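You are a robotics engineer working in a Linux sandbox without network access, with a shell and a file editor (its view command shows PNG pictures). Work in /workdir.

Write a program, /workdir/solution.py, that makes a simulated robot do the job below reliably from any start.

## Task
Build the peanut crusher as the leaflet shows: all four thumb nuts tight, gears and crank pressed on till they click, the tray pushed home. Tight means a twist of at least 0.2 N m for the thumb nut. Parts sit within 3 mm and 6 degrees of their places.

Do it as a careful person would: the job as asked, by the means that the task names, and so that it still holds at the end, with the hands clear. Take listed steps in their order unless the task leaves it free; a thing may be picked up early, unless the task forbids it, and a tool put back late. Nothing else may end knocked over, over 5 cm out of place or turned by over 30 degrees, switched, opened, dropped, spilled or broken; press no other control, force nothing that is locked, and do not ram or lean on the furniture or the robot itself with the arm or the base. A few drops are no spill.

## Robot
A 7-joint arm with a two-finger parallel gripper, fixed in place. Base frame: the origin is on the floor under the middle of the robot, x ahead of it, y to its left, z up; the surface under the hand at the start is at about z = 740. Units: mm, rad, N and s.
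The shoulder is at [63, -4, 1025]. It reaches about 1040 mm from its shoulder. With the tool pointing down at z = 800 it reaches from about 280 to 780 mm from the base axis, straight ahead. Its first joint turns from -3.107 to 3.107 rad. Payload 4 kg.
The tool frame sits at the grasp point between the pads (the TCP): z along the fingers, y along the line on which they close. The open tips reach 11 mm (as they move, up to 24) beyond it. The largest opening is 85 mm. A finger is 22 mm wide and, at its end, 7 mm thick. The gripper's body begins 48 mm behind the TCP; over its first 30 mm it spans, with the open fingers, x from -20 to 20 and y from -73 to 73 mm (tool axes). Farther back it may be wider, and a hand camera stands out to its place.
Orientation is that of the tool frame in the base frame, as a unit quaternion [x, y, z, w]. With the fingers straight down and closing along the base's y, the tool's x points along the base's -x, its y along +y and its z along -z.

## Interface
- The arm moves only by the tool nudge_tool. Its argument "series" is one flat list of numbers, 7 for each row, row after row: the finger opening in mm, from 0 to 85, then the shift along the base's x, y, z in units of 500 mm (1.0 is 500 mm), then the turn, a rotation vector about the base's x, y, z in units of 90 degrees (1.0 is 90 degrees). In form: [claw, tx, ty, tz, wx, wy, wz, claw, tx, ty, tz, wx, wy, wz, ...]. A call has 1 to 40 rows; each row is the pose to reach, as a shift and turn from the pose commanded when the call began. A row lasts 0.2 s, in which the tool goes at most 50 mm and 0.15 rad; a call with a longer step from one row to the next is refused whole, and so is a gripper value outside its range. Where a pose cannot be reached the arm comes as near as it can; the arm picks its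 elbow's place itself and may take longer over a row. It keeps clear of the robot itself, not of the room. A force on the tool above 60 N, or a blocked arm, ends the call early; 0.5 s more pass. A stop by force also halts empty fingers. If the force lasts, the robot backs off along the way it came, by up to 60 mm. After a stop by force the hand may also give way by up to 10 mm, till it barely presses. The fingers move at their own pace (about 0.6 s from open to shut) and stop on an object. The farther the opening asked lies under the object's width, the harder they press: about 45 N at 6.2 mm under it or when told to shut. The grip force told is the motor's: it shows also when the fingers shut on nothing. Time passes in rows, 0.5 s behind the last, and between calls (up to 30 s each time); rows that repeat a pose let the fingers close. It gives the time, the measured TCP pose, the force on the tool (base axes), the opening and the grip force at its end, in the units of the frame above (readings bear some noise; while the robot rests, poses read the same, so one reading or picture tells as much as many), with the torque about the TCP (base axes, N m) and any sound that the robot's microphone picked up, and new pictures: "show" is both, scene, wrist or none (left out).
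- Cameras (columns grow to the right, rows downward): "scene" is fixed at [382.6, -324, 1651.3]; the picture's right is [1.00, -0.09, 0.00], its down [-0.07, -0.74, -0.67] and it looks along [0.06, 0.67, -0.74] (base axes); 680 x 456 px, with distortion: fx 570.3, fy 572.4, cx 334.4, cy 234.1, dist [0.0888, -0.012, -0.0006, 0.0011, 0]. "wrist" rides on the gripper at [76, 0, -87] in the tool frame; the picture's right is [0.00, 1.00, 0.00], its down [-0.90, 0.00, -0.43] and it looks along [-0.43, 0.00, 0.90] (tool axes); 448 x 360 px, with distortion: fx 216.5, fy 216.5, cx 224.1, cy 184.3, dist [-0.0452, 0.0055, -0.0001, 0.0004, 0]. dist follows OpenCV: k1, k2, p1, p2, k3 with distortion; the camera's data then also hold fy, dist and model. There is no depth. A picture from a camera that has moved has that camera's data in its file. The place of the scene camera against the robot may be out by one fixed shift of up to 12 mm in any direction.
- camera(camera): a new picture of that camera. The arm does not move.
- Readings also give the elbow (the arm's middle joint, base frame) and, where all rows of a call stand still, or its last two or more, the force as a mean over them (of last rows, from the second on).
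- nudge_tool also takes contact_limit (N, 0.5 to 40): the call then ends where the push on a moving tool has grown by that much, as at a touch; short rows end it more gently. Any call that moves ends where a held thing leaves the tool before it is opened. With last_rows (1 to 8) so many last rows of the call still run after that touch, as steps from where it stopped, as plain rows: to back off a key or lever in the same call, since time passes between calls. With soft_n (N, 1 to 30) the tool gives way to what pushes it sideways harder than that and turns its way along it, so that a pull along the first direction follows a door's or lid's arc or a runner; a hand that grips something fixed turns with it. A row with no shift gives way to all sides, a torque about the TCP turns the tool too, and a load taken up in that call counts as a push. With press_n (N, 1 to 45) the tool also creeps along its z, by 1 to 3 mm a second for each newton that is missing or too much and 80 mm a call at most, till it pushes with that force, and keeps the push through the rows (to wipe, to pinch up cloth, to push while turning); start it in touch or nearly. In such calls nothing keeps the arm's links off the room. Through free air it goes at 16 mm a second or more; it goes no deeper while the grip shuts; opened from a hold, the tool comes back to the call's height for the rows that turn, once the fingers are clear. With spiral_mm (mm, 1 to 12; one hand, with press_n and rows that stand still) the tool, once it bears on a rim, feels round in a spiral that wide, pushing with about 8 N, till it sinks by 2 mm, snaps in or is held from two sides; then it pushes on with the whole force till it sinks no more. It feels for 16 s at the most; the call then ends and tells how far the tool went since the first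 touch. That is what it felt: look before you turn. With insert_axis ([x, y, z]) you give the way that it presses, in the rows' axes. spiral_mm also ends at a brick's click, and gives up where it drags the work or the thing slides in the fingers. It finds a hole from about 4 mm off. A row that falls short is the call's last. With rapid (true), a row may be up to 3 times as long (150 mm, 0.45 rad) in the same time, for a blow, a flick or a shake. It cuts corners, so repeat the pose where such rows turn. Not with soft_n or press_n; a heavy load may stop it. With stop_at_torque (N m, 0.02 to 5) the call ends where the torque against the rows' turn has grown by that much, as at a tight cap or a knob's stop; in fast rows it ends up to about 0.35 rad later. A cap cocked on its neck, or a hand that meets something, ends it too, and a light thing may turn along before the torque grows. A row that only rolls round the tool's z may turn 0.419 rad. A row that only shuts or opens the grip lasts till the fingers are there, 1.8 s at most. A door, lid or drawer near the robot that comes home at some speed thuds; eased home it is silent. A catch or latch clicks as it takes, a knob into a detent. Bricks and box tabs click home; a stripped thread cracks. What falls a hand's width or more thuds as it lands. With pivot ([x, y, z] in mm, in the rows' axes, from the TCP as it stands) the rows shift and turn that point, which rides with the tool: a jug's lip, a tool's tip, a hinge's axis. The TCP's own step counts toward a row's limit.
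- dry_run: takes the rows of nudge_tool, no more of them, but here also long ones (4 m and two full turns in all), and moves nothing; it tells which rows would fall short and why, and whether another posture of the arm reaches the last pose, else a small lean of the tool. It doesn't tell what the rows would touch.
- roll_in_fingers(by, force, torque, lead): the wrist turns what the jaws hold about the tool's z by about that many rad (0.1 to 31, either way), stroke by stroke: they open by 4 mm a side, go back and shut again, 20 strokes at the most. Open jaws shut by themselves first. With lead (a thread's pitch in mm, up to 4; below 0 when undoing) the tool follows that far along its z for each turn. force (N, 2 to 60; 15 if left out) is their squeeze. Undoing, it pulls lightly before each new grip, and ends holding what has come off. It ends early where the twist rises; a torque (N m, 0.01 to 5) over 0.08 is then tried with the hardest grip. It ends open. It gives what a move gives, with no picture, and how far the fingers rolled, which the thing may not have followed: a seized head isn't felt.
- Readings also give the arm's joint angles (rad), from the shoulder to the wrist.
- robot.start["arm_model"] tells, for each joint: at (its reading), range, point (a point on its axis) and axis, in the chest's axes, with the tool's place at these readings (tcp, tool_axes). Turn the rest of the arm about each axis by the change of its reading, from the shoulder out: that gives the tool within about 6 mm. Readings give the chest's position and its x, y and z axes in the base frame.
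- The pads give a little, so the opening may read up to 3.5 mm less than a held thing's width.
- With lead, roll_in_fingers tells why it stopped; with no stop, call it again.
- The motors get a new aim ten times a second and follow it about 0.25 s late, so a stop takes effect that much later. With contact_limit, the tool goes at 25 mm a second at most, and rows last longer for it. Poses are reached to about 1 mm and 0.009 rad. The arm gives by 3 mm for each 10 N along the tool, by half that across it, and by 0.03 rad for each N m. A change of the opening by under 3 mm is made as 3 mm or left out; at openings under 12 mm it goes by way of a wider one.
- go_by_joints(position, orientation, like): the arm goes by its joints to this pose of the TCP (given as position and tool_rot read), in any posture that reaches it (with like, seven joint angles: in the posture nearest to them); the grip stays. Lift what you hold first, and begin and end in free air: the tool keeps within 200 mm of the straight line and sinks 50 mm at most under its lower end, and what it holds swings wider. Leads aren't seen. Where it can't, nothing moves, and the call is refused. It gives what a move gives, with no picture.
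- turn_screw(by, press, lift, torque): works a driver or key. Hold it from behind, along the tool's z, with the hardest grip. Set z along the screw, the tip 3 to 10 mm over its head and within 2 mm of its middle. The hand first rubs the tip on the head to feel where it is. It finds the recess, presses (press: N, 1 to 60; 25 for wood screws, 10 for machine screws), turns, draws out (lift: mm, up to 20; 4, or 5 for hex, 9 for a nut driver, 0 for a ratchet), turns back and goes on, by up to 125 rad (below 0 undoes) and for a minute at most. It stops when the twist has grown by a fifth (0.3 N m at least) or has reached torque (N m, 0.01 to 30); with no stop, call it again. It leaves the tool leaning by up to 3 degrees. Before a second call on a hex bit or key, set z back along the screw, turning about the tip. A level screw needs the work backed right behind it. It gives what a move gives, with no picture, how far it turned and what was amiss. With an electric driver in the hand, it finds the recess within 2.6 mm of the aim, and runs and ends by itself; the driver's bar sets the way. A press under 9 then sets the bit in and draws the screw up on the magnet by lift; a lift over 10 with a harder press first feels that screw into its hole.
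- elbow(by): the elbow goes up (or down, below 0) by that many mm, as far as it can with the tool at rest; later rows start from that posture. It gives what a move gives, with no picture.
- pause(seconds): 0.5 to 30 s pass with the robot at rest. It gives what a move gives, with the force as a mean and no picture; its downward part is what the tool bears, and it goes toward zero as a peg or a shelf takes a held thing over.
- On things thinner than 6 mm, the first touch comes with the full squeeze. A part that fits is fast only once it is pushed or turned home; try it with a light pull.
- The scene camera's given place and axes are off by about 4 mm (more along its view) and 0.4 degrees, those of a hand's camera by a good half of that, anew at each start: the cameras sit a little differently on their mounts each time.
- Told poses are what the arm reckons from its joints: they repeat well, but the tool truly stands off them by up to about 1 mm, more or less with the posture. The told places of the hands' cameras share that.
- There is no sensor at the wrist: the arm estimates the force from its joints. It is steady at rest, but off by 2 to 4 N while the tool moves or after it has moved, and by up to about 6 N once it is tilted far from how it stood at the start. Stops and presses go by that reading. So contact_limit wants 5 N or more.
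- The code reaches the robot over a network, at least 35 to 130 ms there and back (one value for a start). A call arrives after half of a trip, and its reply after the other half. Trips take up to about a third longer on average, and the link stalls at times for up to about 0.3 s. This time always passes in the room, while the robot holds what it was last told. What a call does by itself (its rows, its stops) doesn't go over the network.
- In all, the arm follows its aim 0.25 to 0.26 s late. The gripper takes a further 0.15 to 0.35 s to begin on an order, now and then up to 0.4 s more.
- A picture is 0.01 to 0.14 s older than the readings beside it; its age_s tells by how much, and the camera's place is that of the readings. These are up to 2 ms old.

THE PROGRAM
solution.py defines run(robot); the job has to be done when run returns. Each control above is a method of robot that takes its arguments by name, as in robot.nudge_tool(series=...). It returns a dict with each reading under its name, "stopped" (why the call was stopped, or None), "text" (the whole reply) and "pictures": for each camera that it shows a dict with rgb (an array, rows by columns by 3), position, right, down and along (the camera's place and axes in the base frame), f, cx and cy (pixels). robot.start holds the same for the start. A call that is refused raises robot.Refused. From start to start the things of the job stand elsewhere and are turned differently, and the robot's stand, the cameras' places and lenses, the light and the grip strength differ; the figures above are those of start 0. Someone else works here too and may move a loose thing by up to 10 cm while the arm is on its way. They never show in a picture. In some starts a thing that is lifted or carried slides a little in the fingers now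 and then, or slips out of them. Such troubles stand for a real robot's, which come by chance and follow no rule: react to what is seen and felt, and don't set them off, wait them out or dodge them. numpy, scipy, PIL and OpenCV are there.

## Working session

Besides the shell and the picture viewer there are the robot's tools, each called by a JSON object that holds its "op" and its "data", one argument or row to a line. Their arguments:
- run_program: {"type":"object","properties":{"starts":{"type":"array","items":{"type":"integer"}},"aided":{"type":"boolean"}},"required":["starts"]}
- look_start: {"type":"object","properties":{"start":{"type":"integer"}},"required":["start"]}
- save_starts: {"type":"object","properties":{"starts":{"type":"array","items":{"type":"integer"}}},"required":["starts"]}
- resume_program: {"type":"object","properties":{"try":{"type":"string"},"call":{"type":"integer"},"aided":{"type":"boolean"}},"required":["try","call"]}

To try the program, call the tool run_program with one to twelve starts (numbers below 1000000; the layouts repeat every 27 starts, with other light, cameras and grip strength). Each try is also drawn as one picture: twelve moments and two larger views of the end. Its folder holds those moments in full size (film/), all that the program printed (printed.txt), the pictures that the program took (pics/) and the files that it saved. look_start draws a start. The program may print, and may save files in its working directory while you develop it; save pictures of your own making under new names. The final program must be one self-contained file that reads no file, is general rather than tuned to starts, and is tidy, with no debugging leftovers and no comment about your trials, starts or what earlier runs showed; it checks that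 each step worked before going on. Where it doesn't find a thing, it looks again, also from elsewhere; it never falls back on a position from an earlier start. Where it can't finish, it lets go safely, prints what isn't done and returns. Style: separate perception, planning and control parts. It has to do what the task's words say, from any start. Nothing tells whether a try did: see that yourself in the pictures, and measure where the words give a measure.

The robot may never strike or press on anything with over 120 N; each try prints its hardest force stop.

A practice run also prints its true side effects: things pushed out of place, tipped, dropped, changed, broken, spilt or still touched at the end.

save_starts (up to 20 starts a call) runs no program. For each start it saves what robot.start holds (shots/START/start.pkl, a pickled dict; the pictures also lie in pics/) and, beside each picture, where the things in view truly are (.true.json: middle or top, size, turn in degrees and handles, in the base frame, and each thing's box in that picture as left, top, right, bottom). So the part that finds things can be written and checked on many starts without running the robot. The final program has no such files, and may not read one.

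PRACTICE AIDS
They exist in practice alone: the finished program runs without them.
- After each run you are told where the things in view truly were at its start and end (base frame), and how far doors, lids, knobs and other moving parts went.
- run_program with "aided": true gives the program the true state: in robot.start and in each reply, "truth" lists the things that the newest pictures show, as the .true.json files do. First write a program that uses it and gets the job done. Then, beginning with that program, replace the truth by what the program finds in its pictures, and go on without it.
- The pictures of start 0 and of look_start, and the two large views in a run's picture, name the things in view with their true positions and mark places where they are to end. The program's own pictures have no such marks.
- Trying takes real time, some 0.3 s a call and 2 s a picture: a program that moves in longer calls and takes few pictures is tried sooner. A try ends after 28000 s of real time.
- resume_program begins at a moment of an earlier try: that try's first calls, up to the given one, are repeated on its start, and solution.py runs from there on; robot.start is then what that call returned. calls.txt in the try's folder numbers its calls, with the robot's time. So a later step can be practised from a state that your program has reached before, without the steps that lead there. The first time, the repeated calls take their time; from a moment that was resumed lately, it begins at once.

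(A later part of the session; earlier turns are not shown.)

```bash
cd /workdir && cat src/c_view* src/d_find*
```

```text
# ======================================================================================
# Perception
# ======================================================================================

LIKELY, SURE = 0.3, 0.42    # qualities of a match
BLUR = 1.0                  # the size of a pixel from which a gear's teeth blur
EDGE_BINS = 12
STILL = np.zeros((1, 3))
FLAT = (30, 30, 0.3, 0.002, 0.002, 1)    # how freely a thing on the table shifts and turns
LOOSE = (30, 30, 30, 1, 1, 1)
HUES = {'red': (1, 10, 0.35), 'orange': (17, 10, 0.5), 'wood': (22, 10, 0.25), 'brass': (41, 13, 0.25),
        'yellow': (46, 14, 0.4), 'green': (140, 25, 0.25), 'blue': (222, 20, 0.25)}    # hue, leeway, saturation


def camera_pose(picture):
    axes = np.column_stack([picture[name] for name in ('right', 'down', 'along')])
    return rigid(Rotation.from_matrix(axes).as_matrix(), picture['position'])


class Lens:
    """What is learnt of the wrist camera: the error of its told place, and how it sees grey."""
    mount, grey = SAME, np.ones(3, np.float32)


class View:
    """A picture of the wrist camera, with the hand that shows in it."""

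    def __init__(self, picture, tool, opening, lens):
        self.rgb = np.asarray(picture['rgb'], np.float32)[..., :3]
        self.told, self.lens = camera_pose(picture), lens
        self.hand = Thing(hand_shape(round(opening)), tool)
        self.focus = np.array([picture['f'], picture.get('fy', picture['f'])], float)
        self.middle = np.array([picture['cx'], picture['cy']], float)
        self.bend = np.array(picture.get('dist', np.zeros(5)), float)
        self.size = np.array(self.rgb.shape[1::-1])

    @property
    def pose(self):
        return self.told @ self.lens.mount

    @property
    def eye(self):
        return self.pose[:3, 3]

    def project(self, points):
        """Pixels of points; those behind the camera or far aside fall outside the picture."""
        pose = self.pose
        local = (points - pose[:3, 3]) @ pose[:3, :3]
        depth = np.maximum(local[..., 2], 1e-3)
        x, y = np.clip(local[..., 0] / depth, -1.7, 1.7), np.clip(local[..., 1] / depth, -1.7, 1.7)
        k1, k2, p1, p2, k3 = self.bend
        r = x * x + y * y
        scale = 1 + r * (k1 + r * (k2 + r * k3))
        bent = (x * scale + 2 * p1 * x * y + p2 * (r + 2 * x * x),
                y * scale + 2 * p2 * x * y + p1 * (r + 2 * y * y))
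        return np.stack(bent, axis=-1) * self.focus + self.middle

    def project_shifted(self, points, offsets):
        """Pixels of the points for each of many small shifts."""
        pixels = self.project(points)
        return pixels + np.tensordot(offsets, [self.project(points + axis) - pixels for axis in (X, Y, Z)], 1)

    def inside(self, pixels, border=3):
        return ((pixels > border) & (pixels < self.size - 1 - border)).all(axis=-1)

    def shows(self, points, screens=()):
        """Which points are in the picture and not behind the hand or one of the screens."""
        shown = self.inside(self.project(points))
        for thing in [*screens, self.hand]:
            local = inv(thing.pose)
            shown[shown] = ~thing.shape.hides(apply(local, points[shown]), apply(local, self.eye))
        return shown

    def scale(self, point):
        """The size of a pixel at a point."""
        return norm(point - self.eye) / self.focus[0]

    def cells(self, pixels):
        """The rows and columns of pixels."""
        cells = np.clip(np.round(pixels).astype(int), 0, self.size - 1)
        return cells[..., 1], cells[..., 0]

    @cached_property
    def colours(self):
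        """For each colour's name, how well each pixel has it (0 to 1)."""
        def above(value, low, high):
            return np.clip((value - low) / (high - low), 0, 1)

        balanced = (cv2.GaussianBlur(self.rgb, (0, 0), 0.6) + 4) / self.lens.grey
        hue, saturation, value = cv2.split(cv2.cvtColor(balanced, cv2.COLOR_RGB2HSV))
        masks = {name: above(-abs((hue - middle + 180) % 360 - 180), -leeway - 2, -leeway + 2)
                 * above(saturation, least - 0.07, least + 0.07) for name, (middle, leeway, least) in HUES.items()}
        shrink = np.clip((self.eye[2] - TABLE) / self.focus[0] / 5, 0.12, 1)
        small = cv2.resize(np.clip(value * 0.7, 0, 255).astype(np.uint8), None, fx=shrink, fy=shrink,
                           interpolation=cv2.INTER_AREA)
        shade = value * 0.7 / np.maximum(cv2.resize(cv2.medianBlur(small, 21), tuple(self.size)), 1)
        plain = above(-saturation, -0.4, -0.25)
        return dict(masks, black=plain * above(-shade, -0.92, -0.75), white=plain * above(shade, 1.15, 1.4))

    @cached_property
    def slopes(self):
        """The gradient of the colour channel that changes most at each pixel."""
        smooth = cv2.GaussianBlur(self.rgb, (0, 0), 0.7)
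        dx, dy = (cv2.Sobel(smooth, cv2.CV_32F, *order) / 8 for order in ((1, 0), (0, 1)))
        best = (dx ** 2 + dy ** 2).argmax(axis=2)[..., None]
        return tuple(np.take_along_axis(d, best, axis=2)[..., 0] for d in (dx, dy))

    @cached_property
    def grain(self):
        return max(float(np.percentile(np.hypot(*self.slopes), 35)), 0.4)

    @cached_property
    def edge_nearness(self):
        """For each direction, how near each pixel is to an edge that runs that way (0 to 1)."""
        dx, dy = self.slopes
        gain = 10 / self.grain
        edges = cv2.Canny((dx * gain).astype(np.int16), (dy * gain).astype(np.int16), 22, 40,
                          L2gradient=True) > 0
        angle, maps = np.arctan2(dy, dx), []
        for k in range(EDGE_BINS):
            fitting = edges & (abs(wrap(2 * (angle - k * np.pi / EDGE_BINS))) < 44 * DEG)
            away = cv2.distanceTransform((~fitting).astype(np.uint8), cv2.DIST_L2, 3)
            maps.append(np.exp(-0.5 * (np.minimum(away, 9) / 1.2) ** 2))
        return np.array(maps)

    def edges_of(self, shape, pose, screens):
        """The shape's edges that show: points, pixels, normals in the picture, and weights."""
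        shape = shape.afar if self.scale(pose[:3, 3]) > BLUR else shape
        points, along = shape.outline(apply(inv(pose), self.eye))
        points, along = apply(pose, points), along @ pose[:3, :3].T
        shown = self.shows(points, screens)
        points, along = points[shown], along[shown]
        pixels = self.project(points)
        run = (self.project(points + along * 0.1) - pixels) * 10 * shape.step
        return points, pixels, unit(run[:, ::-1] * (-1, 1)), np.minimum(norm(run, axis=1), 3)

    def nearness(self, pixels, normals):
        bins = np.round(np.arctan2(normals[:, 1], normals[:, 0]) * EDGE_BINS / np.pi).astype(int)
        return self.edge_nearness[(bins % EDGE_BINS, *self.cells(pixels))]

    def edge_offsets(self, pixels, normals, reach):
        """How far along each normal the most likely edge lies, and how strong it is."""
        steps = np.arange(-reach - 1, reach + 1.01, 0.25)
        line = pixels[:, None] + steps[:, None] * normals[:, None]
        aside = (normals[:, ::-1] * (-1, 1))[:, None]
        profile = sum(cv2.remap(self.rgb, (line + k * aside).astype(np.float32), None, cv2.INTER_CUBIC)
                      for k in (-1, 0, 1)) / 3
        rise = norm(profile[:, 4:] - profile[:, :-4], axis=2)
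        before, here, after, steps = rise[:, :-2], rise[:, 1:-1], rise[:, 2:], steps[3:-3]
        peaks = np.where((here >= before) & (here > after), here, 0)
        best = np.arange(len(pixels)), (peaks * np.exp(-0.5 * (steps / (0.6 * reach)) ** 2)).argmax(axis=1)
        bend = np.minimum(before[best] - 2 * here[best] + after[best], -1e-6)
        return steps[best[1]] + np.clip((before[best] - after[best]) / bend, -2, 2) / 8, peaks[best]

    def pulls(self, shape, pose, screens, reach, axes):
        """Normal equations for the small motion, in the given axes, that lays the shape on its edges."""
        points, pixels, normals, weights = self.edges_of(shape, pose, screens)
        if len(points) < 5:
            return np.zeros((6, 6)), np.zeros(6)
        offsets, strength = self.edge_offsets(pixels, normals, reach)
        weights = weights / max(weights.sum(), 120) * 600
        weights *= np.clip(strength / (5 * self.grain) - 0.6, 0, 1) / (1 + (offsets / (0.3 * reach)) ** 2) ** 2
        rates = np.column_stack([((self.project(points + 0.1 * axis) - pixels) * normals).sum(axis=1) * 10
                                 for axis in axes[:3, :3].T])
        rows = np.hstack([rates, np.cross(apply(inv(axes), points), rates)])
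        return rows.T @ (rows * weights[:, None]), rows.T @ (weights * offsets)


def motion(step):
    return shift(step[:3]) @ turn(step[3:])


def fit(views, shape, pose, screens=(), spread=FLAT, axes=SAME, reaches=(3, 2.5, 2, 1.5, 1.5)):
    """The pose near the given one that fits the pictures' edges; spread is how far it may be off."""
    stiffness, total = np.diag(1 / np.square(spread)), np.zeros(6)
    for reach in reaches:
        here = rigid(axes[:3, :3], apply(pose, shape.centre))
        matrices, vectors = zip(*[view.pulls(shape, pose, screens, reach, here) for view in views])
        step = np.linalg.solve(sum(matrices) + stiffness, sum(vectors) - stiffness @ total)
        pose, total = here @ motion(step) @ inv(here) @ pose, total + step
    return pose


def edge_match(views, shape, pose, screens, offsets=STILL):
    """The share of the shape's outline that lies on edges, for each shift of the pose."""
    found, length = np.zeros(len(offsets)), 6 + 0.6 * shape.radius
    for view in views:
        points, _, normals, weights = view.edges_of(shape, pose, screens)
        every = 1 + len(points) * len(offsets) // 100000
        pixels = view.project_shifted(points[::every], offsets)
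        found += view.nearness(pixels, normals[::every]) @ weights[::every] * every
        length += weights[::every].sum() * every
    return found / length


def colour_match(views, shape, pose, screens, offsets=STILL):
    """The share of the shape's coloured surface that shows in its colour; each colour counts alike."""
    points, colours = shape.skin
    shares = []
    for colour in sorted(set(colours) - {''}):
        patch, found, count = points[colours == colour], np.ones(len(offsets)), 3
        patch = patch[::1 + len(patch) // min(600, 100000 // len(offsets))]
        for view in views:
            front = apply(pose, patch[~shape.hides(patch, apply(inv(pose), view.eye))])
            pixels = view.project_shifted(front[view.shows(front, screens)], offsets)
            found, count = found + view.colours[colour][view.cells(pixels)].sum(axis=1), count + pixels.shape[1]
        shares.append(found / count)
    return np.mean(shares, axis=0) if shares else np.ones(len(offsets))


def matches(views, shape, pose, screens, offsets):
    """How well the pictures bear out the shape (0 to 1), for each shift of the pose."""
    colour = colour_match(views, shape, pose, screens, offsets)
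    return edge_match(views, shape, pose, screens, offsets) * np.minimum(colour / 0.7, 1)


def match(views, shape, pose, screens):
    return matches(views, shape, pose, screens, STILL)[0]


def best_first(found):
    return sorted(found, key=lambda pair: -pair[0])


def best_views(views, point, screens, count):
    """The views that show a place best: unhidden, and from near."""
    around = point + grid(24, 12)
    ranked = best_first((view.shows(around, screens).mean() ** 2 / view.scale(point), view) for view in views)
    return [view for worth, view in ranked[:count] if worth > 0.3 * ranked[0][0] > 0]


def attitudes(shape, ups, step):
    """The different ways in which the shape can lie with one of these directions up."""
    for up in ups:
        period = next(angle for angle in (step, np.pi, 2 * np.pi)
                      if shape.distance(apply(turn(up * angle, shape.centre), shape.corners)).max() < 0.5)
        yield from (turn(Z * yaw) @ align(up, Z) for yaw in np.arange(0, period - 0.01, step))


def right_way_round(views, shape, pose, screens):
    """The pose or its half turn, with its match. Where both match alike, the edges that differ decide."""
    def distinct(pose, rival):
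        found, length = 0, 5
        for view in views:
            points, pixels, normals, weights = view.edges_of(shape, pose, screens)
            weights = weights * (abs(shape.distance(apply(inv(rival), points))) > 2)
            found, length = found + view.nearness(pixels, normals) @ weights, length + weights.sum()
        return found / length

    poses = pose, fit(views, shape, turn(Z * np.pi, pose[:3, 3]) @ pose, screens)
    qualities = [match(views, shape, pose, screens) for pose in poses]
    lead = qualities[1] - qualities[0]
    if abs(lead) < 0.1:
        lead = distinct(*poses[::-1]) - distinct(*poses) - 0.02
    return qualities[int(lead > 0)], poses[int(lead > 0)]


def locate(views, shape, spot, leeway, screens, ups=(Z,), floor=TABLE):
    """How well the shape fits at best, lying within leeway of the spot, and its pose there."""
    spot = np.array([*spot[:2], floor + 10])
    views = best_views(views, spot, screens, 3)
    if not views:
        return 0, SAME
    pixel = views[0].scale(spot)
    offsets, guesses = grid(leeway, max(1.5 * pixel, leeway / 22)), []
    for turned in attitudes(shape, ups, np.clip(4 * pixel / shape.radius, 4 * DEG, 15 * DEG)):
        pose = resting(shape, turned, spot, floor)
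        scores = matches(views[:2], shape, pose, screens, offsets)
        guesses.append((scores.max(), shift(offsets[scores.argmax()]) @ pose))
    poses = [fit(views, shape, pose, screens) for _, pose in best_first(guesses)[:6]]
    return right_way_round(views, shape, max(poses, key=lambda pose: match(views, shape, pose, screens)), screens)


class PlanView:
    """Pictures laid out on a level plane, to search the whole table."""
    CELL = 4.0

    def __init__(self, views, centre, half_size, height, screens=()):
        line = np.arange(-half_size, half_size, self.CELL)
        self.points = np.stack(np.broadcast_arrays(centre[0] + line, centre[1] + line[:, None], height), axis=-1)
        self.sights = []
        for view in views:
            shown = view.shows(self.points.reshape(-1, 3), screens).reshape(len(line), -1)
            self.sights.append((view, shown, view.project(self.points[shown])))

    def mean(self, measure):
        """The mean over the views of measure(view, points, pixels)."""
        total, count = np.zeros((2, *self.points.shape[:2]), np.float32)
        for view, shown, pixels in self.sights:
            total[shown] += measure(view, self.points[shown], pixels)
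            count += shown
        return total / (count + 0.3)

    def peaks(self, values, apart, count):
        size = 2 * int(apart / self.CELL) + 1
        tops = np.argwhere((values >= cv2.dilate(values, np.ones((size, size)))) & (values > 0.12 * values.max()))
        return [tuple(top) for top in tops[np.argsort(-values[tuple(tops.T)])[:count]]]

    def mask(self, colour):
        return self.mean(lambda view, _, pixels: view.colours[colour][view.cells(pixels)])

    def patches(self, colour, size, count):
        """The middles of the patches of a colour that are about this wide."""
        mask = self.mask(colour)
        inner, outer = (cv2.GaussianBlur(mask, (0, 0), share * size / self.CELL) for share in (0.3, 0.7))
        return [self.points[top] for top in self.peaks(inner - outer, size / 2, count)]

    def outlines(self, corners, count, weight=1):
        """The poses at which a level line through these corners lies on edges."""
        def nearness(way):
            def measure(view, points, pixels):
                return view.nearness(pixels, (view.project(points + way) - pixels)[:, ::-1] * (-1, 1))
            return self.mean(measure)

        edges = [weight * nearness(spin[:3, 0]) for spin in spins(Z, 2 * EDGE_BINS)[:EDGE_BINS]]
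        radius, turns, sums = int(norm(corners, axis=1).max() / self.CELL) + 2, spins(Z, 144)[:72], []
        for spin in turns:
            ends, total = apply(spin, corners), 0
            for a, b in zip(ends, ends[1:]):
                stroke = np.zeros((2 * radius + 1,) * 2, np.float32)
                cv2.line(stroke, *(np.round(end[:2] / self.CELL + radius).astype(int) for end in (a, b)), 1.0)
                edge = edges[round(heading(b - a) * EDGE_BINS / np.pi) % EDGE_BINS]
                total = total + cv2.filter2D(edge, -1, stroke / stroke.sum(), borderType=cv2.BORDER_CONSTANT)
            sums.append(total)
        best = np.argmax(sums, axis=0)
        return [shift(self.points[top] * (1, 1, 0)) @ turns[best[top]]
                for top in self.peaks(np.max(sums, axis=0), 12, count)]


def learn_grey(views, centre):
    """Takes the table round the centre as grey."""
    points = centre + grid(300, 10)
    colours = np.vstack([view.rgb[view.cells(view.project(points[view.shows(points)]))] for view in views]) + 4
    views[0].lens.grey = np.median(colours / colours.mean(axis=1, keepdims=True), axis=0).astype(np.float32)


def learn_mount(views, frame):
    """Corrects the camera's place on the hand, and the frame's pose, so that all views agree; tells if they do."""
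    lens, total = views[0].lens, np.zeros(12)
    poses = [locate([view], frame.shape, frame.centre, 22, ())[1] for view in views]
    poses = [fit([view], frame.shape, pose, (), (30, 30, 6, 0.01, 0.01, 1)) for view, pose in zip(views, poses)]
    rates = np.vstack([np.hstack([np.eye(3, 2), -view.pose[:3, :3]]) for view in views])
    start = np.linalg.lstsq(rates, np.concatenate([pose[:3, 3] - TABLE * Z for pose in poses]), rcond=None)[0]
    frame.pose, lens.mount = level(rigid(poses[0][:3, :3], (*start[:2], 0))), lens.mount @ shift(start[2:])
    stiffness = np.diag(1 / np.square((30, 30, 0.5, 0.002, 0.002, 1, 5, 5, 5, 0.01, 0.01, 0.01)))
    for reach in (5, 4, 4, 3, 3, 3, 2, 2, 2, 2, 1.5, 1.5, 1.5, 1.5):
        matrix, vector = stiffness.copy(), -stiffness @ total
        for view in views:
            seen = inv(view.pose) @ frame.pose
            link = np.hstack([np.kron(np.eye(2), seen[:3, :3]), -np.eye(6)])
            link[:3, 3:6] = np.cross(seen[:3, 3], seen[:3, :3].T).T
            a, b = view.pulls(frame.shape, frame.pose, (), reach, view.pose)
            matrix, vector = matrix + link.T @ a @ link, vector + link.T @ b
        step = np.linalg.solve(matrix, vector)
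        frame.pose, lens.mount, total = frame.pose @ motion(step[:6]), lens.mount @ motion(step[6:]), total + step
    return min(match([view], frame.shape, frame.pose, ()) for view in views) > SURE


def find_leaflet(views, bench):
    """The leaflet's stand, by its lower edge."""
    plan, found = PlanView(views, bench.centre, 650, TABLE + 2, bench.things), []
    for line in plan.outlines([(-208, 0, 0), (208, 0, 0)], 20, maximum_filter(plan.mask('white'), 7)):
        pose = max((shift(TABLE * Z) @ line @ spin for spin in HALF_TURNS), key=lambda pose: pose[:3, 1] @ pose[:3, 3])
        slides = np.outer(np.arange(-60, 61, 3), pose[:3, 0])
        pose = shift(slides[edge_match(views, LEAFLET, pose, bench.things, slides).argmax()]) @ pose
        pose = fit(views, LEAFLET, pose, bench.things, reaches=(8, 6, 4, 3, 2))
        found.append((match(views, LEAFLET, pose, bench.things), pose))
    return [Thing(LEAFLET, pose) for quality, pose in best_first(found)[:1] if quality > LIKELY]


def likely_spots(views, bench, kind, plan):
    """Places where the pictures hint at a part of this kind."""
    if kind is HOPPER:
        rim = [(s * 61, t * 47, 0) for s, t in ((1, 1), (1, -1), (-1, -1), (-1, 1), (1, 1))]
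        plan = PlanView(views, bench.centre, 650, TABLE + 81, bench.things)
        return [pose[:3, 3] for pose in plan.outlines(rim, 4)]
    if kind is SILVER:
        return [apply(black.pose, (8, side * 71, 0)) for black in bench.of_kind(BLACK) for side in SIDES]
    points, colours = kind.shape.skin
    sizes = np.sort(np.ptp(points[colours == kind.colour], axis=0))
    spots = plan.patches(kind.colour, np.sqrt(sizes[1] * sizes[2]), 5 * len(kind.seats) + 4)
    alike = [thing for thing in bench.things if thing.shape is ROLLER_REST and kind is CRANK]
    return [spot for spot in spots if not any(thing.shape.boxes(apply(inv(thing.pose), spot), 20) for thing in alike)]


def has_bore(views, gear):
    """Whether a gear that lies flat is dark in its middle, as other bright round things are not."""
    def brightness(view, points):
        return np.median(view.rgb[view.cells(view.project(points))])

    top = gear.centre + 6 * Z
    return abs(gear.pose[2, 2]) < 0.9 or any(
        brightness(view, top + grid(3, 1.5)) < 0.75 * brightness(view, ring(top, Z, 10, 16)[0])
        for view in best_views(views, top, (), 2))


def find_parts(views, bench, kind, count, last_seen=None):
    """Up to count more parts of a kind. One that was last seen somewhere may lie any way up."""
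    shape, lost = kind.shape, last_seen is not None
    spots = likely_spots(views, bench, kind, PlanView(views, bench.centre, 650, TABLE + 12, bench.things))
    if lost:
        spots += [] if kind.colour else list(last_seen + grid(140, 70))
        spots = [spot for spot in spots if within(bench.top - (0, 0, 200), spot)]
    found = []
    for spot in spots:
        floor = ON_REST if kind in ROLLERS and not lost else bench.floor(kind, spot)
        found.append(locate(views, shape, spot, 8 + 0.5 * shape.radius, bench.things,
                            kind.ups if lost else kind.ups[:1], floor))
    parts = []
    for quality, pose in best_first(found):
        part = Thing(shape, pose, kind)
        rivals = [other for other in bench.things + parts
                  if not lost or other.shape not in (FRAME.shape, ROLLER_REST)]
        inside = [other.shape.boxes(apply(inv(other.pose), part.skin), 0).mean() for other in rivals]
        real = quality > (SURE if kind.colour else LIKELY) and (kind is not WHITE or has_bore(views, part))
        if real and max(inside, default=0) < 0.25:
            parts.append(part)
    return parts[:count]


def take_stock(views, bench):
    """Puts on the bench whatever the views show that it lacks; tells whether nothing is missing then."""
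    if not any(thing.shape is LEAFLET for thing in bench.things):
        bench.things += find_leaflet(views, bench)
    for kind in (TRAY, BLACK, SILVER, HOPPER, BAR, BLUE, CRANK, WHITE, BLOCK, NUT):
        missing = len(kind.seats) - len(bench.of_kind(kind))
        found = find_parts(views, bench, kind, missing) if missing else []
        bench.things += found
        if kind is SILVER and found:
            black = bench.of_kind(BLACK)[0].pose
            bench.things.append(Thing(ROLLER_REST, shift((found[0].pose - black)[:3, 3] / 2 - 25 * Z) @ black))
    return all(len(bench.of_kind(kind)) == len(kind.seats) for kind in STEPS)


def sight(view, thing, screens, leeway):
    """The pose of a thing that lies as before and within leeway of its place, or None."""
    shape, floor = thing.shape, apply(thing.pose, thing.shape.corners)[:, 2].min()
    kept = fit([view], shape, thing.pose, screens, reaches=(6, 5, 4, 3, 2, 2, 1.5, 1.5))
    kept, found = (right_way_round([view], shape, kept, screens),
                   locate([view], shape, thing.centre, leeway, screens, [thing.pose[2, :3]], floor))
    quality, pose = kept if kept[0] > found[0] - 0.03 else found
    return pose if quality > LIKELY else None


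def track_frame(view, bench, screens):
    """The frame's pose if it stands near where it stood, or None; a view that barely shows it changes nothing."""
    shape, offsets = bench.crusher, grid(24, 2)
    if view.edges_of(shape, bench.frame.pose, screens)[3].sum() < 400:
        return bench.frame.pose

    def fitted(pose):
        pose = fit([view], shape, pose, screens, (8, 8, 0.5, 0.002, 0.002, 0.1), reaches=(6, 5, 4, 3, 3, 2, 2, 1.5, 1.5))
        return edge_match([view], shape, pose, screens)[0], pose

    found = [fitted(level(bench.frame.pose))]
    if found[0][0] < 0.56:
        for yaw in np.arange(-12, 13, 2) * DEG:
            pose = level(bench.frame.pose) @ turn(Z * yaw)
            found.append(fitted(shift(offsets[edge_match([view], shape, pose, screens, offsets).argmax()]) @ pose))
    quality, pose = best_first(found)[0]
    return pose if quality > SURE else None


def track_grip(view, shape, grip):
    """The pose of a held part in the tool's axes, or None; it can only slide and turn between the pads."""
    tool, found = view.hand.pose, []
    slides = np.array([(x, 0, z) for x in range(-9, 10) for z in range(-6, 10)], float)
    for angle in np.arange(-20, 21, 4) * DEG:
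        pose = tool @ turn(Y * angle, 12 * Z) @ grip
        offsets = slides @ tool[:3, :3].T
        scores = edge_match([view], shape, pose, (), offsets) - 0.008 * norm(slides, axis=1) - 0.3 * abs(angle)
        found.append((scores.max(), shift(offsets[scores.argmax()]) @ pose))
    poses = [fit([view], shape, pose, (), (2, 0.3, 1, 0.01, 0.1, 0.005), tool)
             for pose in [tool @ grip] + [pose for _, pose in best_first(found)[:2]]]
    quality, pose = best_first((edge_match([view], shape, pose, ())[0] + 0.04 * (pose is poses[0]), pose)
                               for pose in poses)[0]
    return inv(tool) @ pose if quality > LIKELY else None


def nearest_seat(part, frame, seat):
    """The seat, turned as the part is where that is free."""
    seats = [seat @ roll for roll in part.kind.rolls or [SAME]]
    return min(seats, key=lambda seat: norm(turn_between(frame @ seat, part.pose)))


def seat_in_view(view, part, frame, screens):
    """The part's seat, spun about its axle as the view shows it; None if the part does not show there."""
    seats = [part.seat] if part.kind.axle is None else [part.seat @ spin for spin in spins(part.kind.axle, 90)]
    seat = max(seats, key=lambda seat: edge_match([view], part.shape, frame @ seat, screens)[0])
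    pose = fit([view], part.shape, frame @ seat, screens, (1.5, 1.5, 1.5, 0.03, 0.03, 0.03))
    seen = edge_match([view], part.shape, pose, screens)[0] > LIKELY and near(pose, frame @ seat, 5, 0.14)
    return seat if seen else None
```

```bash
cd /workdir && cat src/e_plan* src/f_arm*
```

```text
# ======================================================================================
# Planning
# ======================================================================================

SHOULDER = np.array([60.0, 0.0, 1025.0])
UPPER_ARM, FOREARM, HAND = 421.0, 314.0, 309.5
JOINT_RANGE = np.array([3.05, 2.2, 3.05, 2.53, 3.05, 2.04, 2.85])
SWIVELS = np.arange(-4, 5) * 15 * DEG
HOVER = 70.0     # how far back from its work the tool stops to look
DOWN = -30 * Z   # the last stretch when something is set down


def hinge(axis, angles):
    return Rotation.from_rotvec(np.multiply.outer(angles, axis)).as_matrix()


def tool_pose(joints):
    upper = hinge(Z, joints[0]) @ hinge(Y, joints[1])
    fore = upper @ hinge(Z, -joints[2]) @ hinge(Y, joints[3])
    tool = fore @ hinge(Z, -joints[4]) @ hinge(Y, joints[5]) @ hinge(Z, np.pi - joints[6])
    return rigid(tool, SHOULDER + UPPER_ARM * upper[:, 2] + FOREARM * fore[:, 2] + HAND * tool[:, 2])


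def wrist_reach(tool):
    return tool[:3, 3] - HAND * tool[:3, 2] - SHOULDER


def postures(tool):
    """Joint angles that give the pose, for each swivel of the elbow and both ways of the wrist."""
    reach = wrist_reach(tool)
    length, ahead = norm(reach), unit(reach)
    along = (UPPER_ARM ** 2 - FOREARM ** 2 + length ** 2) / (2 * length)
    up = unit(Z - ahead * ahead[2])
    elbows = along * ahead + np.sqrt(max(UPPER_ARM ** 2 - along ** 2, 0)) * (
        np.outer(np.cos(SWIVELS), up) + np.outer(np.sin(SWIVELS), np.cross(ahead, up)))
    forward = np.sign(elbows[:, :2] @ reach[:2])
    q1, q2 = heading((elbows * forward[:, None]).T), forward * np.arccos(np.clip(elbows[:, 2] / UPPER_ARM, -1, 1))
    upper = hinge(Z, q1) @ hinge(Y, q2)
    fore = np.einsum('nji,nj->in', upper, unit(reach - elbows))
    q3, q4 = -heading(fore), np.arccos(np.clip(fore[2], -1, 1))
    wrist = (upper @ hinge(Z, -q3) @ hinge(Y, q4)).transpose(0, 2, 1) @ tool[:3, :3] * (-1, -1, 1)
    q5, q6, q7 = -heading(wrist[:, :, 2].T), np.arccos(np.clip(wrist[:, 2, 2], -1, 1)), heading(wrist[:, 2].T) + np.pi
    joints = np.column_stack([q1, q2, q3, q4, q5, q6, q7])
    return wrap(np.vstack([joints, joints * (1, 1, 1, 1, 1, -1, 1) + (0, 0, 0, 0, np.pi, 0, np.pi)]))


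def nearest_posture(tool, like):
    joints = postures(tool)
    beyond = np.maximum(abs(joints) - JOINT_RANGE - (0, 0, 0, 0, 0, 0, 0.2), 0).sum(axis=1)
    return joints[(norm(joints - like, axis=1) + 30 * beyond).argmin()]


def easiest_posture(tools, like, slack):
    """The postures, all of one sort, in which the arm best reaches these poses, and their cost."""
    reaches = [norm(wrist_reach(tool)) for tool in tools]
    if min(reaches) < 290 or max(reaches) > 735 - 60 * slack:
        return None, np.inf
    joints = np.array([postures(tool) for tool in tools])
    room = (JOINT_RANGE - abs(joints)).min(axis=(0, 2))
    cost = np.tile(SWIVELS, 2) ** 2 + 2 * np.maximum(0.5 - room, 0) + 0.1 * norm(joints[0] - like, axis=1)
    cost += 0.5 * (joints[0, :, 5] < 0) + max(max(reaches) - 700, 0) / 100
    cost[(room < slack) | (np.ptp(joints, axis=0).max(axis=1) > 1.2)] = np.inf
    return joints[:, cost.argmin()], cost.min()


def within_reach(tool):
    reach = wrist_reach(tool)
    return shift(unit(reach) * min(730 - norm(reach), 0)) @ tool


def touched(tool, opening, things, margin):
    """The things that the hand, or the wrist behind it, would come too near to."""
    hits, local = set(), inv(tool)
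    for shape, extra in ((hand_shape(round(opening)), 0), (WRIST, 5)):
        middle = apply(tool, shape.centre)
        for thing in things:
            room = extra + (12 if thing.shape is LEAFLET else margin)
            if norm(thing.centre - middle) < shape.radius + thing.shape.radius + room:
                points = apply(local @ thing.pose, thing.shape.skin[0])
                points = points[shape.boxes(points, room)]
                if len(points) and shape.distance(points).min() < room:
                    hits.add(thing)
    return hits


@dataclass
class Stance:
    """A pose of the tool at its work. It comes or goes with a load from start, and empty from hover."""
    tool: np.ndarray
    hold: Hold
    start: np.ndarray
    hover: np.ndarray
    start_joints: np.ndarray
    hover_joints: np.ndarray
    cost: float
    opening: float = 0
    blockers: set = None


@dataclass
class Move:
    thing: Thing
    pick: Stance
    place: Stance

    @property
    def blockers(self):
        return self.pick.blockers | self.place.blockers

    @property
    def cost(self):
        return self.pick.cost + self.place.cost


class Planner:
    """Finds poses for the hand among the things on the bench."""

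    def __init__(self, things, fence, joints, slack=0.08):
        self.things, self.fence, self.joints, self.slack = things, fence, joints, slack

    def stance(self, options, way_in, shape=None, margin=2.5):
        """The best of the options (a part's pose, a hold, a cost); it may have loose things in its way."""
        stances = []
        for pose, hold, cost in options:
            tool = pose @ hold.tool
            start, hover = shift(-way_in) @ tool, tool @ shift(-HOVER * Z)
            if tool[2, 2] < 0.1 and self.in_room(tool, hold.width) and self.in_room(hover, hold.width):
                joints, effort = easiest_posture([tool, start, hover], self.joints, self.slack)
                if effort < np.inf:
                    stances.append(Stance(tool, hold, start, hover, joints[1], joints[2], cost + effort))
        best = None
        for stance in sorted(stances, key=lambda stance: stance.cost):
            if best and best.cost <= stance.cost:
                break
            if self.clears(stance, shape, margin) and not (best and best.cost <= stance.cost):
                best = stance
        return best

    def in_room(self, tool, opening):
        hand, wrist = apply(tool, hand_shape(round(opening)).corners), apply(tool, WRIST.corners)
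        return (hand[:, 2].min() > TABLE + 1 and wrist[:, 2].min() > TABLE + 12
                and (self.fence is None or within(self.fence, np.vstack([hand, wrist])).all()))

    def clears(self, stance, shape, margin):
        """Chooses the stance's opening and notes its blockers; false if something fixed is in the way."""
        width = stance.hold.width
        part = [Thing(shape, stance.tool @ inv(stance.hold.tool))] if shape else []
        shut = set().union(*(touched(blend(stance.tool, stance.start, share), width, self.things, margin)
                             for share in (0, 0.5, 1)))
        choices = []
        for extra in (18, 12, 7) if shape else (0,):
            hits = set(shut)
            for back in (0, 15, 40, HOVER):
                if all(thing.loose for thing in hits):
                    tool = stance.tool @ shift(-back * Z)
                    hits |= touched(tool, width + extra, self.things, margin) | touched(tool, width + extra, part, 0.3)
            if all(thing.loose for thing in hits):
                choices.append((-10 * len(hits) - 0.3 * len(choices) - 0.03 * (18 - extra), (width + extra, hits)))
            if not hits:
                break
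        if choices:
            worth, (stance.opening, stance.blockers) = best_first(choices)[0]
            stance.cost -= worth
        return bool(choices)

    def without(self, thing):
        return Planner([other for other in self.things if other is not thing], self.fence, self.joints, self.slack)

    def pick(self, thing, holds, twins):
        options = [(thing.pose @ twin, hold, 0) for twin, hold in product(twins, holds)]
        return self.without(thing).stance(steep_first(options), DOWN, thing.shape)

    def place(self, kind, frame, seat, holds):
        options = [(frame @ seat @ roll @ twin, hold, 0)
                   for roll, twin, hold in product(kind.rolls or [SAME], kind.twins, holds)]
        return self.stance(steep_first(options), frame[:3, :3] @ kind.way_in, kind.shape, 0.7)

    def fitting(self, thing, frame, seat):
        """The best move that takes a part from where it lies to its seat, if there is one."""
        moves = []
        for rank, hold in enumerate(thing.kind.holds):
            pick = self.pick(thing, [hold], thing.kind.twins)
            place = pick and self.without(thing).place(thing.kind, frame, seat, [hold])
            if place:
                moves.append((-pick.cost - place.cost - 0.2 * (rank // 2), Move(thing, pick, place)))
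        return best_first(moves)[0][1] if moves else None

    def push(self, thing, frame):
        """The stance in which the fingertips, on both sides of the shaft, touch a part's outer face."""
        gap = 9 if thing.kind is CRANK else 15
        face = (thing.seat[0, 3] + (16 if thing.kind is CRANK else 6), *thing.seat[1:3, 3])
        hold = Hold(facing(-X, Y, (tip_reach(gap) + 3) * X), gap)
        return self.stance([(frame @ shift(face) @ spin, hold, 0) for spin in spins(X, 24)],
                           -14 * frame[:3, 0], margin=0.7)

    def viewpoint(self, point, distance, mount, side):
        """A stance in which the camera looks at the point, as nearly as it can from the given heading."""
        outward = unit((point - SHOULDER) * (1, 1, 0))
        hold = Hold(inv(mount @ shift(distance * Z)), 85)
        options = []
        for lean, spin in product((0, 15, 30, 45), spins(Z, 12)):
            camera = turn(np.cross(outward, Z) * lean * DEG) @ spin @ turn(X * np.pi) @ rigid(mount[:3, :3])
            options.append((shift(point) @ camera, hold, lean / 20 + 2 * abs(wrap(heading(spin[:, 0]) - side))))
        return self.stance(options, DOWN, margin=20)


def steep_first(options):
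    """Adds a cost for the tool's lean."""
    return [(pose, hold, cost + 2 * np.arccos(np.clip(-(pose @ hold.tool)[2, 2], -1, 1))) for pose, hold, cost in options]


class Ground:
    """The heights of things over a grid of cells."""
    CELL = 5.0

    def __init__(self, centre, points):
        self.corner, self.heights = centre[:2] - 900, np.full((360, 360), TABLE)
        np.maximum.at(self.heights, self.cells(points), points[:, 2])

    def cells(self, points):
        cells = np.clip(((points[..., :2] - self.corner) / self.CELL).astype(int), 0, 359)
        return cells[..., 0], cells[..., 1]


def route(bench, start, joints, goal, goal_joints, opening, load, margin, floor):
    """Poses and postures from start to goal, raised just enough to clear the floor and all things by the margin."""
    first = nearest_posture(start, joints)
    steps = np.linspace(first, goal_joints, int(abs(goal_joints - first).max() / 0.025) + 2)
    poses = [start] + [tool_pose(step) for step in steps[1:-1]] + [goal]
    ground = Ground(bench.centre, np.vstack([bench.centre] + [thing.skin for thing in bench.things]))
    heights = maximum_filter(np.maximum(ground.heights, floor), 2 * int(np.ceil(min(margin, 25) / ground.CELL)) + 1)
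    body = np.vstack([hand_shape(round(opening)).skin[0], WRIST.skin[0]] + [thing.skin for thing in load])
    needs = []
    for pose in poses:
        points = apply(pose, body)
        needs.append(max((heights[ground.cells(points)] - points[:, 2]).max() + margin, 0))
    apart = abs(np.subtract.outer(range(len(poses)), range(len(poses))))
    needs = (np.array(needs) - 14 * np.maximum(apart - 1, 0)).max(axis=1)
    lifts = np.minimum(np.maximum.accumulate(needs), np.maximum.accumulate(needs[::-1])[::-1])
    return [within_reach(shift(lift * Z) @ pose) for lift, pose in zip(lifts, poses)], steps, lifts


def is_gentle(joints, goal_joints):
    """Whether the arm gets from one posture to about the other by just leading the tool."""
    bends = joints[5], goal_joints[5]
    return abs(goal_joints - joints)[[2, 4]].max() < 1.0 and min(bends) > 0.3


def hops(steps, lifts):
    """The few stops of a route between which the joints can turn evenly."""
    stops = [0]
    while stops[-1] < len(steps) - 1:
        at = stops[-1]
        stops.append(max(to for to in range(at + 1, len(steps))
                         if (np.linspace(lifts[at], lifts[to], to - at + 1) > lifts[at:to + 1] - 8).all()
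                         and abs(steps[to] - steps[at])[:6].max() < 1.1))
    return stops


def loose_holds(thing):
    """Holds for moving a thing about, with their costs; a hand that leans reaches farther."""
    down = -thing.pose[2, :3]
    lowest = (thing.shape.corners @ down).max()
    for pinch in thing.kind.pinches:
        if abs(pinch.axis @ down) < 0.3:
            approach = unit(down - pinch.axis * (pinch.axis @ down))
            depth = min(pinch.depth, lowest - np.dot(pinch.centre, down) - 2)
            off_centre = abs((pinch.centre - thing.shape.centre) @ np.cross(pinch.axis, down))
            for hold in pinch.holds(approach, depth, range(-50, 51, 10)):
                yield hold, off_centre / 40 + 4 * abs(pinch.axis @ down) + (10 - pinch.depth) / 4


def free_places(bench, thing, turned, keep_out):
    """Poses in which the thing, turned so and about z, lies clear of all others, the best first."""
    taken = np.vstack([other.skin for other in bench.others(thing)] + [keep_out])
    ground = Ground(bench.centre, taken + 5 * Z)
    room = distance_transform_edt(ground.heights == TABLE) * ground.CELL
    spots = bench.centre + grid(600, 20)
    radii = norm((spots - SHOULDER)[:, :2], axis=1)
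    spots, places = spots[(radii > 340) & (radii < 640)], []
    for spin in spins(Z, 12):
        pose = resting(thing.shape, spin @ turned, (0, 0))
        skin = apply(pose, thing.shape.skin[0])
        feet = spots[:, None] + skin[::1 + len(skin) // 80] * (1, 1, 0)
        gaps = np.where(within(bench.top, feet).all(axis=1), room[ground.cells(feet)].min(axis=1), 0)
        costs = norm((spots - thing.centre)[:, :2], axis=1) / 150 + np.maximum(45 - gaps, 0) / 12
        costs += norm(turn_between(turned, pose)) / 3
        places += [(-costs[k], shift(spots[k] * (1, 1, 0)) @ pose) for k in np.flatnonzero(gaps > 14)]
    return best_first(places)


def plan_shift(bench, planner, thing, keep_out):
    """A move to a free place within easy reach; a thing that lies the wrong way up is turned over."""
    kind, planner = thing.kind, planner.without(thing)
    up, right = thing.pose[2, :3], kind.ups[0]
    holds = list(loose_holds(thing))
    upright = any(np.dot(twin[:3, :3] @ good, up) > 0.9 for twin in kind.twins for good in kind.ups[:kind.good_ups])
    for _ in range(40):
        pick = planner.stance(steep_first([(thing.pose, hold, cost) for hold, cost in holds]), DOWN, thing.shape)
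        if not pick:
            return None
        holds = [pair for pair in holds if pair[0] is not pick.hold]
        turned = rigid(thing.pose[:3, :3])
        if not upright:
            axis = unit(pick.tool[:3, 1] * (1, 1, 0))
            tips = [turn(axis * angle) @ turned for angle in np.arange(-110, 111, 10) * DEG]
            tips = [tip for tip in tips if (tip @ pick.hold.tool)[2, 2] < -0.6 and
                    max(abs(tip[2, :3] @ other) for other in np.eye(3)) > 0.995]
            if not tips:
                continue
            tip = max(tips, key=lambda tip: tip[2, :3] @ right)
            if tip[2, :3] @ right < up @ right + 0.3:
                continue
            turned = align(tip[:3, :3] @ np.round(tip[2, :3]), Z) @ tip
        places = free_places(bench, thing, turned, keep_out)
        for chosen in (places[:30], places[30:2000:40]):
            options = [(pose, pick.hold, -worth) for worth, pose in chosen]
            while options:
                place = planner.stance(options, DOWN, thing.shape)
                if not place or place.blockers:
                    break
                pose = place.tool @ inv(pick.hold.tool)
                again = not upright or planner.pick(Thing(thing.shape, pose, kind), kind.holds, kind.twins)
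                if again is True or again and not again.blockers:
                    return Move(thing, pick, place)
                options = [option for option in options if not near(option[0], pose, 30, 0.6)]
    return None


def workable(planner, frame):
    """Whether every step can be done with the frame in this pose."""
    crusher = [Thing(FRAME.shape, frame, FRAME)] + [Thing(kind.shape, frame @ seat, kind, seat)
                                                   for kind in STEPS for seat in kind.seats]
    for kind in (BLUE, WHITE, SILVER, TRAY, CRANK, NUT, HOPPER, BLOCK, BLACK, BAR):
        for k, thing in enumerate(crusher):
            if thing.kind is kind:
                before = Planner(planner.things + crusher[:k], planner.fence, planner.joints, planner.slack)
                if not before.place(kind, frame, thing.seat, kind.holds):
                    return False
                if kind in PRESSED and not before.push(thing, frame):
                    return False
    return True


def frame_path(start, goal):
    return [blend(start, goal, share) for share in np.linspace(0, 1, 9)]


def patch(x, y):
    return np.array([(a, b, 0) for a in np.arange(*x, 8.0) for b in np.arange(*y, 8.0)])


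def swept(start, goal):
    """Points on the ground that the frame covers on its way."""
    return np.vstack([apply(pose, patch((-88, 89), (-80, 81))) for pose in frame_path(start, goal)])


def lanes(frame):
    """Points on the ground that the hand passes low over, on its way to the gears."""
    return apply(frame, patch((85, 460), (-72, 73)))


def round_about(thing):
    """Points on the ground that the hand needs to take a thing."""
    return thing.centre + grid(thing.shape.radius + 30, 8)


def first_of(things):
    """The thing nearest to the robot."""
    return min(things, key=lambda thing: norm(thing.centre - SHOULDER))


def plan_arrangement(bench, joints, slack):
    """The drag that brings the frame to where all steps can be done; its place is None if it stands so."""
    frame, others = bench.frame, bench.others(bench.frame)
    fixed = [thing for thing in others if not thing.loose]
    if workable(Planner(fixed, bench.fence, joints, slack), level(frame.pose)):
        return Move(frame, None, None)
    planner = Planner(fixed, bench.fence, joints, slack=0.18)
    feet = [thing.skin[::1 + len(thing.skin) // 250] for thing in others]
    feet = [points[points[:, 2] < TABLE + 135] for points in feet]
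    firsts, feet = np.cumsum([0] + [len(points) for points in feet[:-1]]), np.vstack(feet)

    def gaps(pose):
        local = abs(apply(inv(pose), feet)[:, :2]) - (85, 75)
        return np.minimum.reduceat(local.max(axis=1), firsts)

    @lru_cache(None)
    def reachable(radius, yaw):
        return workable(Planner([], None, joints, planner.slack),
                        shift((SHOULDER[0] + radius, 0, TABLE)) @ turn(Z * yaw * DEG))

    stays = np.array([not thing.loose or thing.kind in ROLLERS for thing in others])
    needed = np.minimum(gaps(frame.pose) - 1, 9)
    options = []
    for radius, swing, yaw in product(range(380, 661, 20), range(-30, 31, 3), range(0, 360, 10)):
        about = turn(Z * (heading(frame.centre - SHOULDER) + swing * DEG), SHOULDER)
        pose = about @ shift((SHOULDER[0] + radius, 0, TABLE)) @ turn(Z * yaw * DEG)
        way, angle = norm(pose[:3, 3] - frame.pose[:3, 3]), np.arccos(np.clip(pose[:3, 0] @ frame.pose[:3, 0], -1, 1))
        if way < 240 and within(bench.top, apply(pose, 0.85 * FRAME.shape.corners[:4])).all():
            hit = np.min([gaps(step) for step in frame_path(frame.pose, pose)[1:]], axis=0) < needed
            if not (hit & stays).any():
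                cramped = np.maximum(30 - gaps(pose), 0)[~hit].sum()
                options.append((-way - 100 * angle - 200 * hit.sum() - 3 * cramped, (radius, yaw, pose, hit)))
    grips = [hold for pinch in FRAME.pinches for hold in pinch.holds(-Z, 22)]
    for _, (radius, yaw, pose, hit) in best_first(options):
        if reachable(radius, yaw) and workable(planner, pose):
            drags, twist = [], turn_between(frame.pose, pose)[2]
            for hold in grips:
                pick, place = (planner.stance([(end, hold, 0)], DOWN, frame.shape) for end in (frame.pose, pose))
                if pick and place and abs(place.hover_joints[6] - pick.hover_joints[6] - twist) < 1.5:
                    pick.blockers = {thing for thing, is_hit in zip(others, hit) if is_hit}
                    drags.append((-pick.cost - place.cost, Move(frame, pick, place)))
            if drags:
                return best_first(drags)[0][1]
    return None


def survey_pose(azimuth, reach, mount):
    """The tool's pose in which the camera overlooks the table in one direction from the robot."""
    camera = facing((0.21, 0, -1), -Y, (reach, 0, 1150))
    return shift(SHOULDER * (1, 1, 0)) @ turn(Z * azimuth) @ camera @ inv(mount)


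# ======================================================================================
# Control
# ======================================================================================

SQUEEZE = 7.0        # how far under a part's width the fingers are sent
NUT_TORQUE = 0.3
THREAD_PITCH = 1.1
THREAD_TURN = 38.0   # how far a nut turns from the stud's end to the bar
TRIES = 6


class Setback(Exception):
    """Something went wrong that another try may mend."""


class Impasse(Exception):
    """The job can't go on."""


class Arm:
    """The robot's controls, in terms of poses of the tool."""

    def __init__(self, robot):
        self.robot, self.lens, self.opening, self.clicks = robot, Lens(), 85.0, 0
        self.note(robot.start)
        self.mount = inv(self.tool) @ camera_pose(robot.start['pictures']['wrist'])

    def note(self, reply, aim=None):
        """Takes the readings; self.aim is the pose that the robot counts the next rows from."""
        self.tool = rigid(Rotation.from_quat(reply['tool_rot']).as_matrix(), reply['position'])
        self.joints, self.width = np.array(reply['joint angles']), reply['gripper_width']
        self.stopped = reply.get('stopped') or ''
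        self.listen(reply)
        arrived = aim is not None and not self.stopped and near(self.tool, aim, 1.5, 0.02)
        self.aim = blend(aim, self.tool, 0.2) if arrived else self.tool

    def listen(self, reply):
        self.clicks += any(sound in str(reply.get('heard')) for sound in ('snap', 'click'))

    def look(self):
        reply = self.robot.camera(camera='wrist')
        self.listen(reply)
        return View(reply['pictures']['wrist'], self.tool, self.width, self.lens)

    def rows(self, poses, **options):
        series = [float(value) for pose in poses for value in
                  (self.opening, *(pose - self.aim)[:3, 3] / 500, *turn_between(self.aim, pose) / (np.pi / 2))]
        self.note(self.robot.nudge_tool(series=series, **options), poses[-1])

    def move(self, *corners, step=30.0, **options):
        """Moves through the poses at an even pace, until it is there or is stopped."""
        corners = [self.aim, *corners]
        lengths = [max(norm((b - a)[:3, 3]) / step, norm(turn_between(a, b)) / 0.12, 1e-6)
                   for a, b in zip(corners, corners[1:])]
        marks = np.cumsum([0] + lengths)
        places = np.interp(np.linspace(0, marks[-1], int(marks[-1]) + 2)[1:], marks, range(len(marks)))
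        poses = [blend(corners[int(at)], corners[int(np.ceil(at))], at % 1) for at in places]
        for part in np.array_split(poses, 1 + len(poses) // 24):
            self.rows([*part, part[-1]], **options)
            if self.stopped or not near(self.tool, part[-1], 15, 0.1):
                break

    def haul(self, pose):
        """Moves against a load, which keeps the tool off its aim."""
        self.move(pose, step=12)
        if not self.stopped and near(self.tool, pose, 15, 0.1):
            self.aim = pose

    def swing(self, pose, joints):
        """Goes to the pose by the joints; tells whether the robot would."""
        try:
            self.note(self.robot.go_by_joints(position=pose[:3, 3].tolist(), like=joints.tolist(),
                                              orientation=Rotation.from_matrix(pose[:3, :3]).as_quat().tolist()), pose)
        except self.robot.Refused:
            return False
        return True

    def grip(self, opening):
        self.opening = float(np.clip(opening, 0, 85))
        self.rows([self.aim] * 4)

    def feel_in(self, way, force):
        """Feels for a hole in a spiral and pushes in."""
        self.rows([self.aim] * 3, press_n=force, spiral_mm=4, insert_axis=unit(way).tolist())

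    def screw(self, angle):
        """Turns a nut by up to an angle; tells how far, and whether it came tight."""
        reply = self.robot.roll_in_fingers(by=angle, lead=float(np.sign(angle)) * THREAD_PITCH, torque=NUT_TORQUE)
        self.note(reply)
        self.opening = self.width
        return abs(reply['fingers rolled']), 'torque' in self.stopped
```

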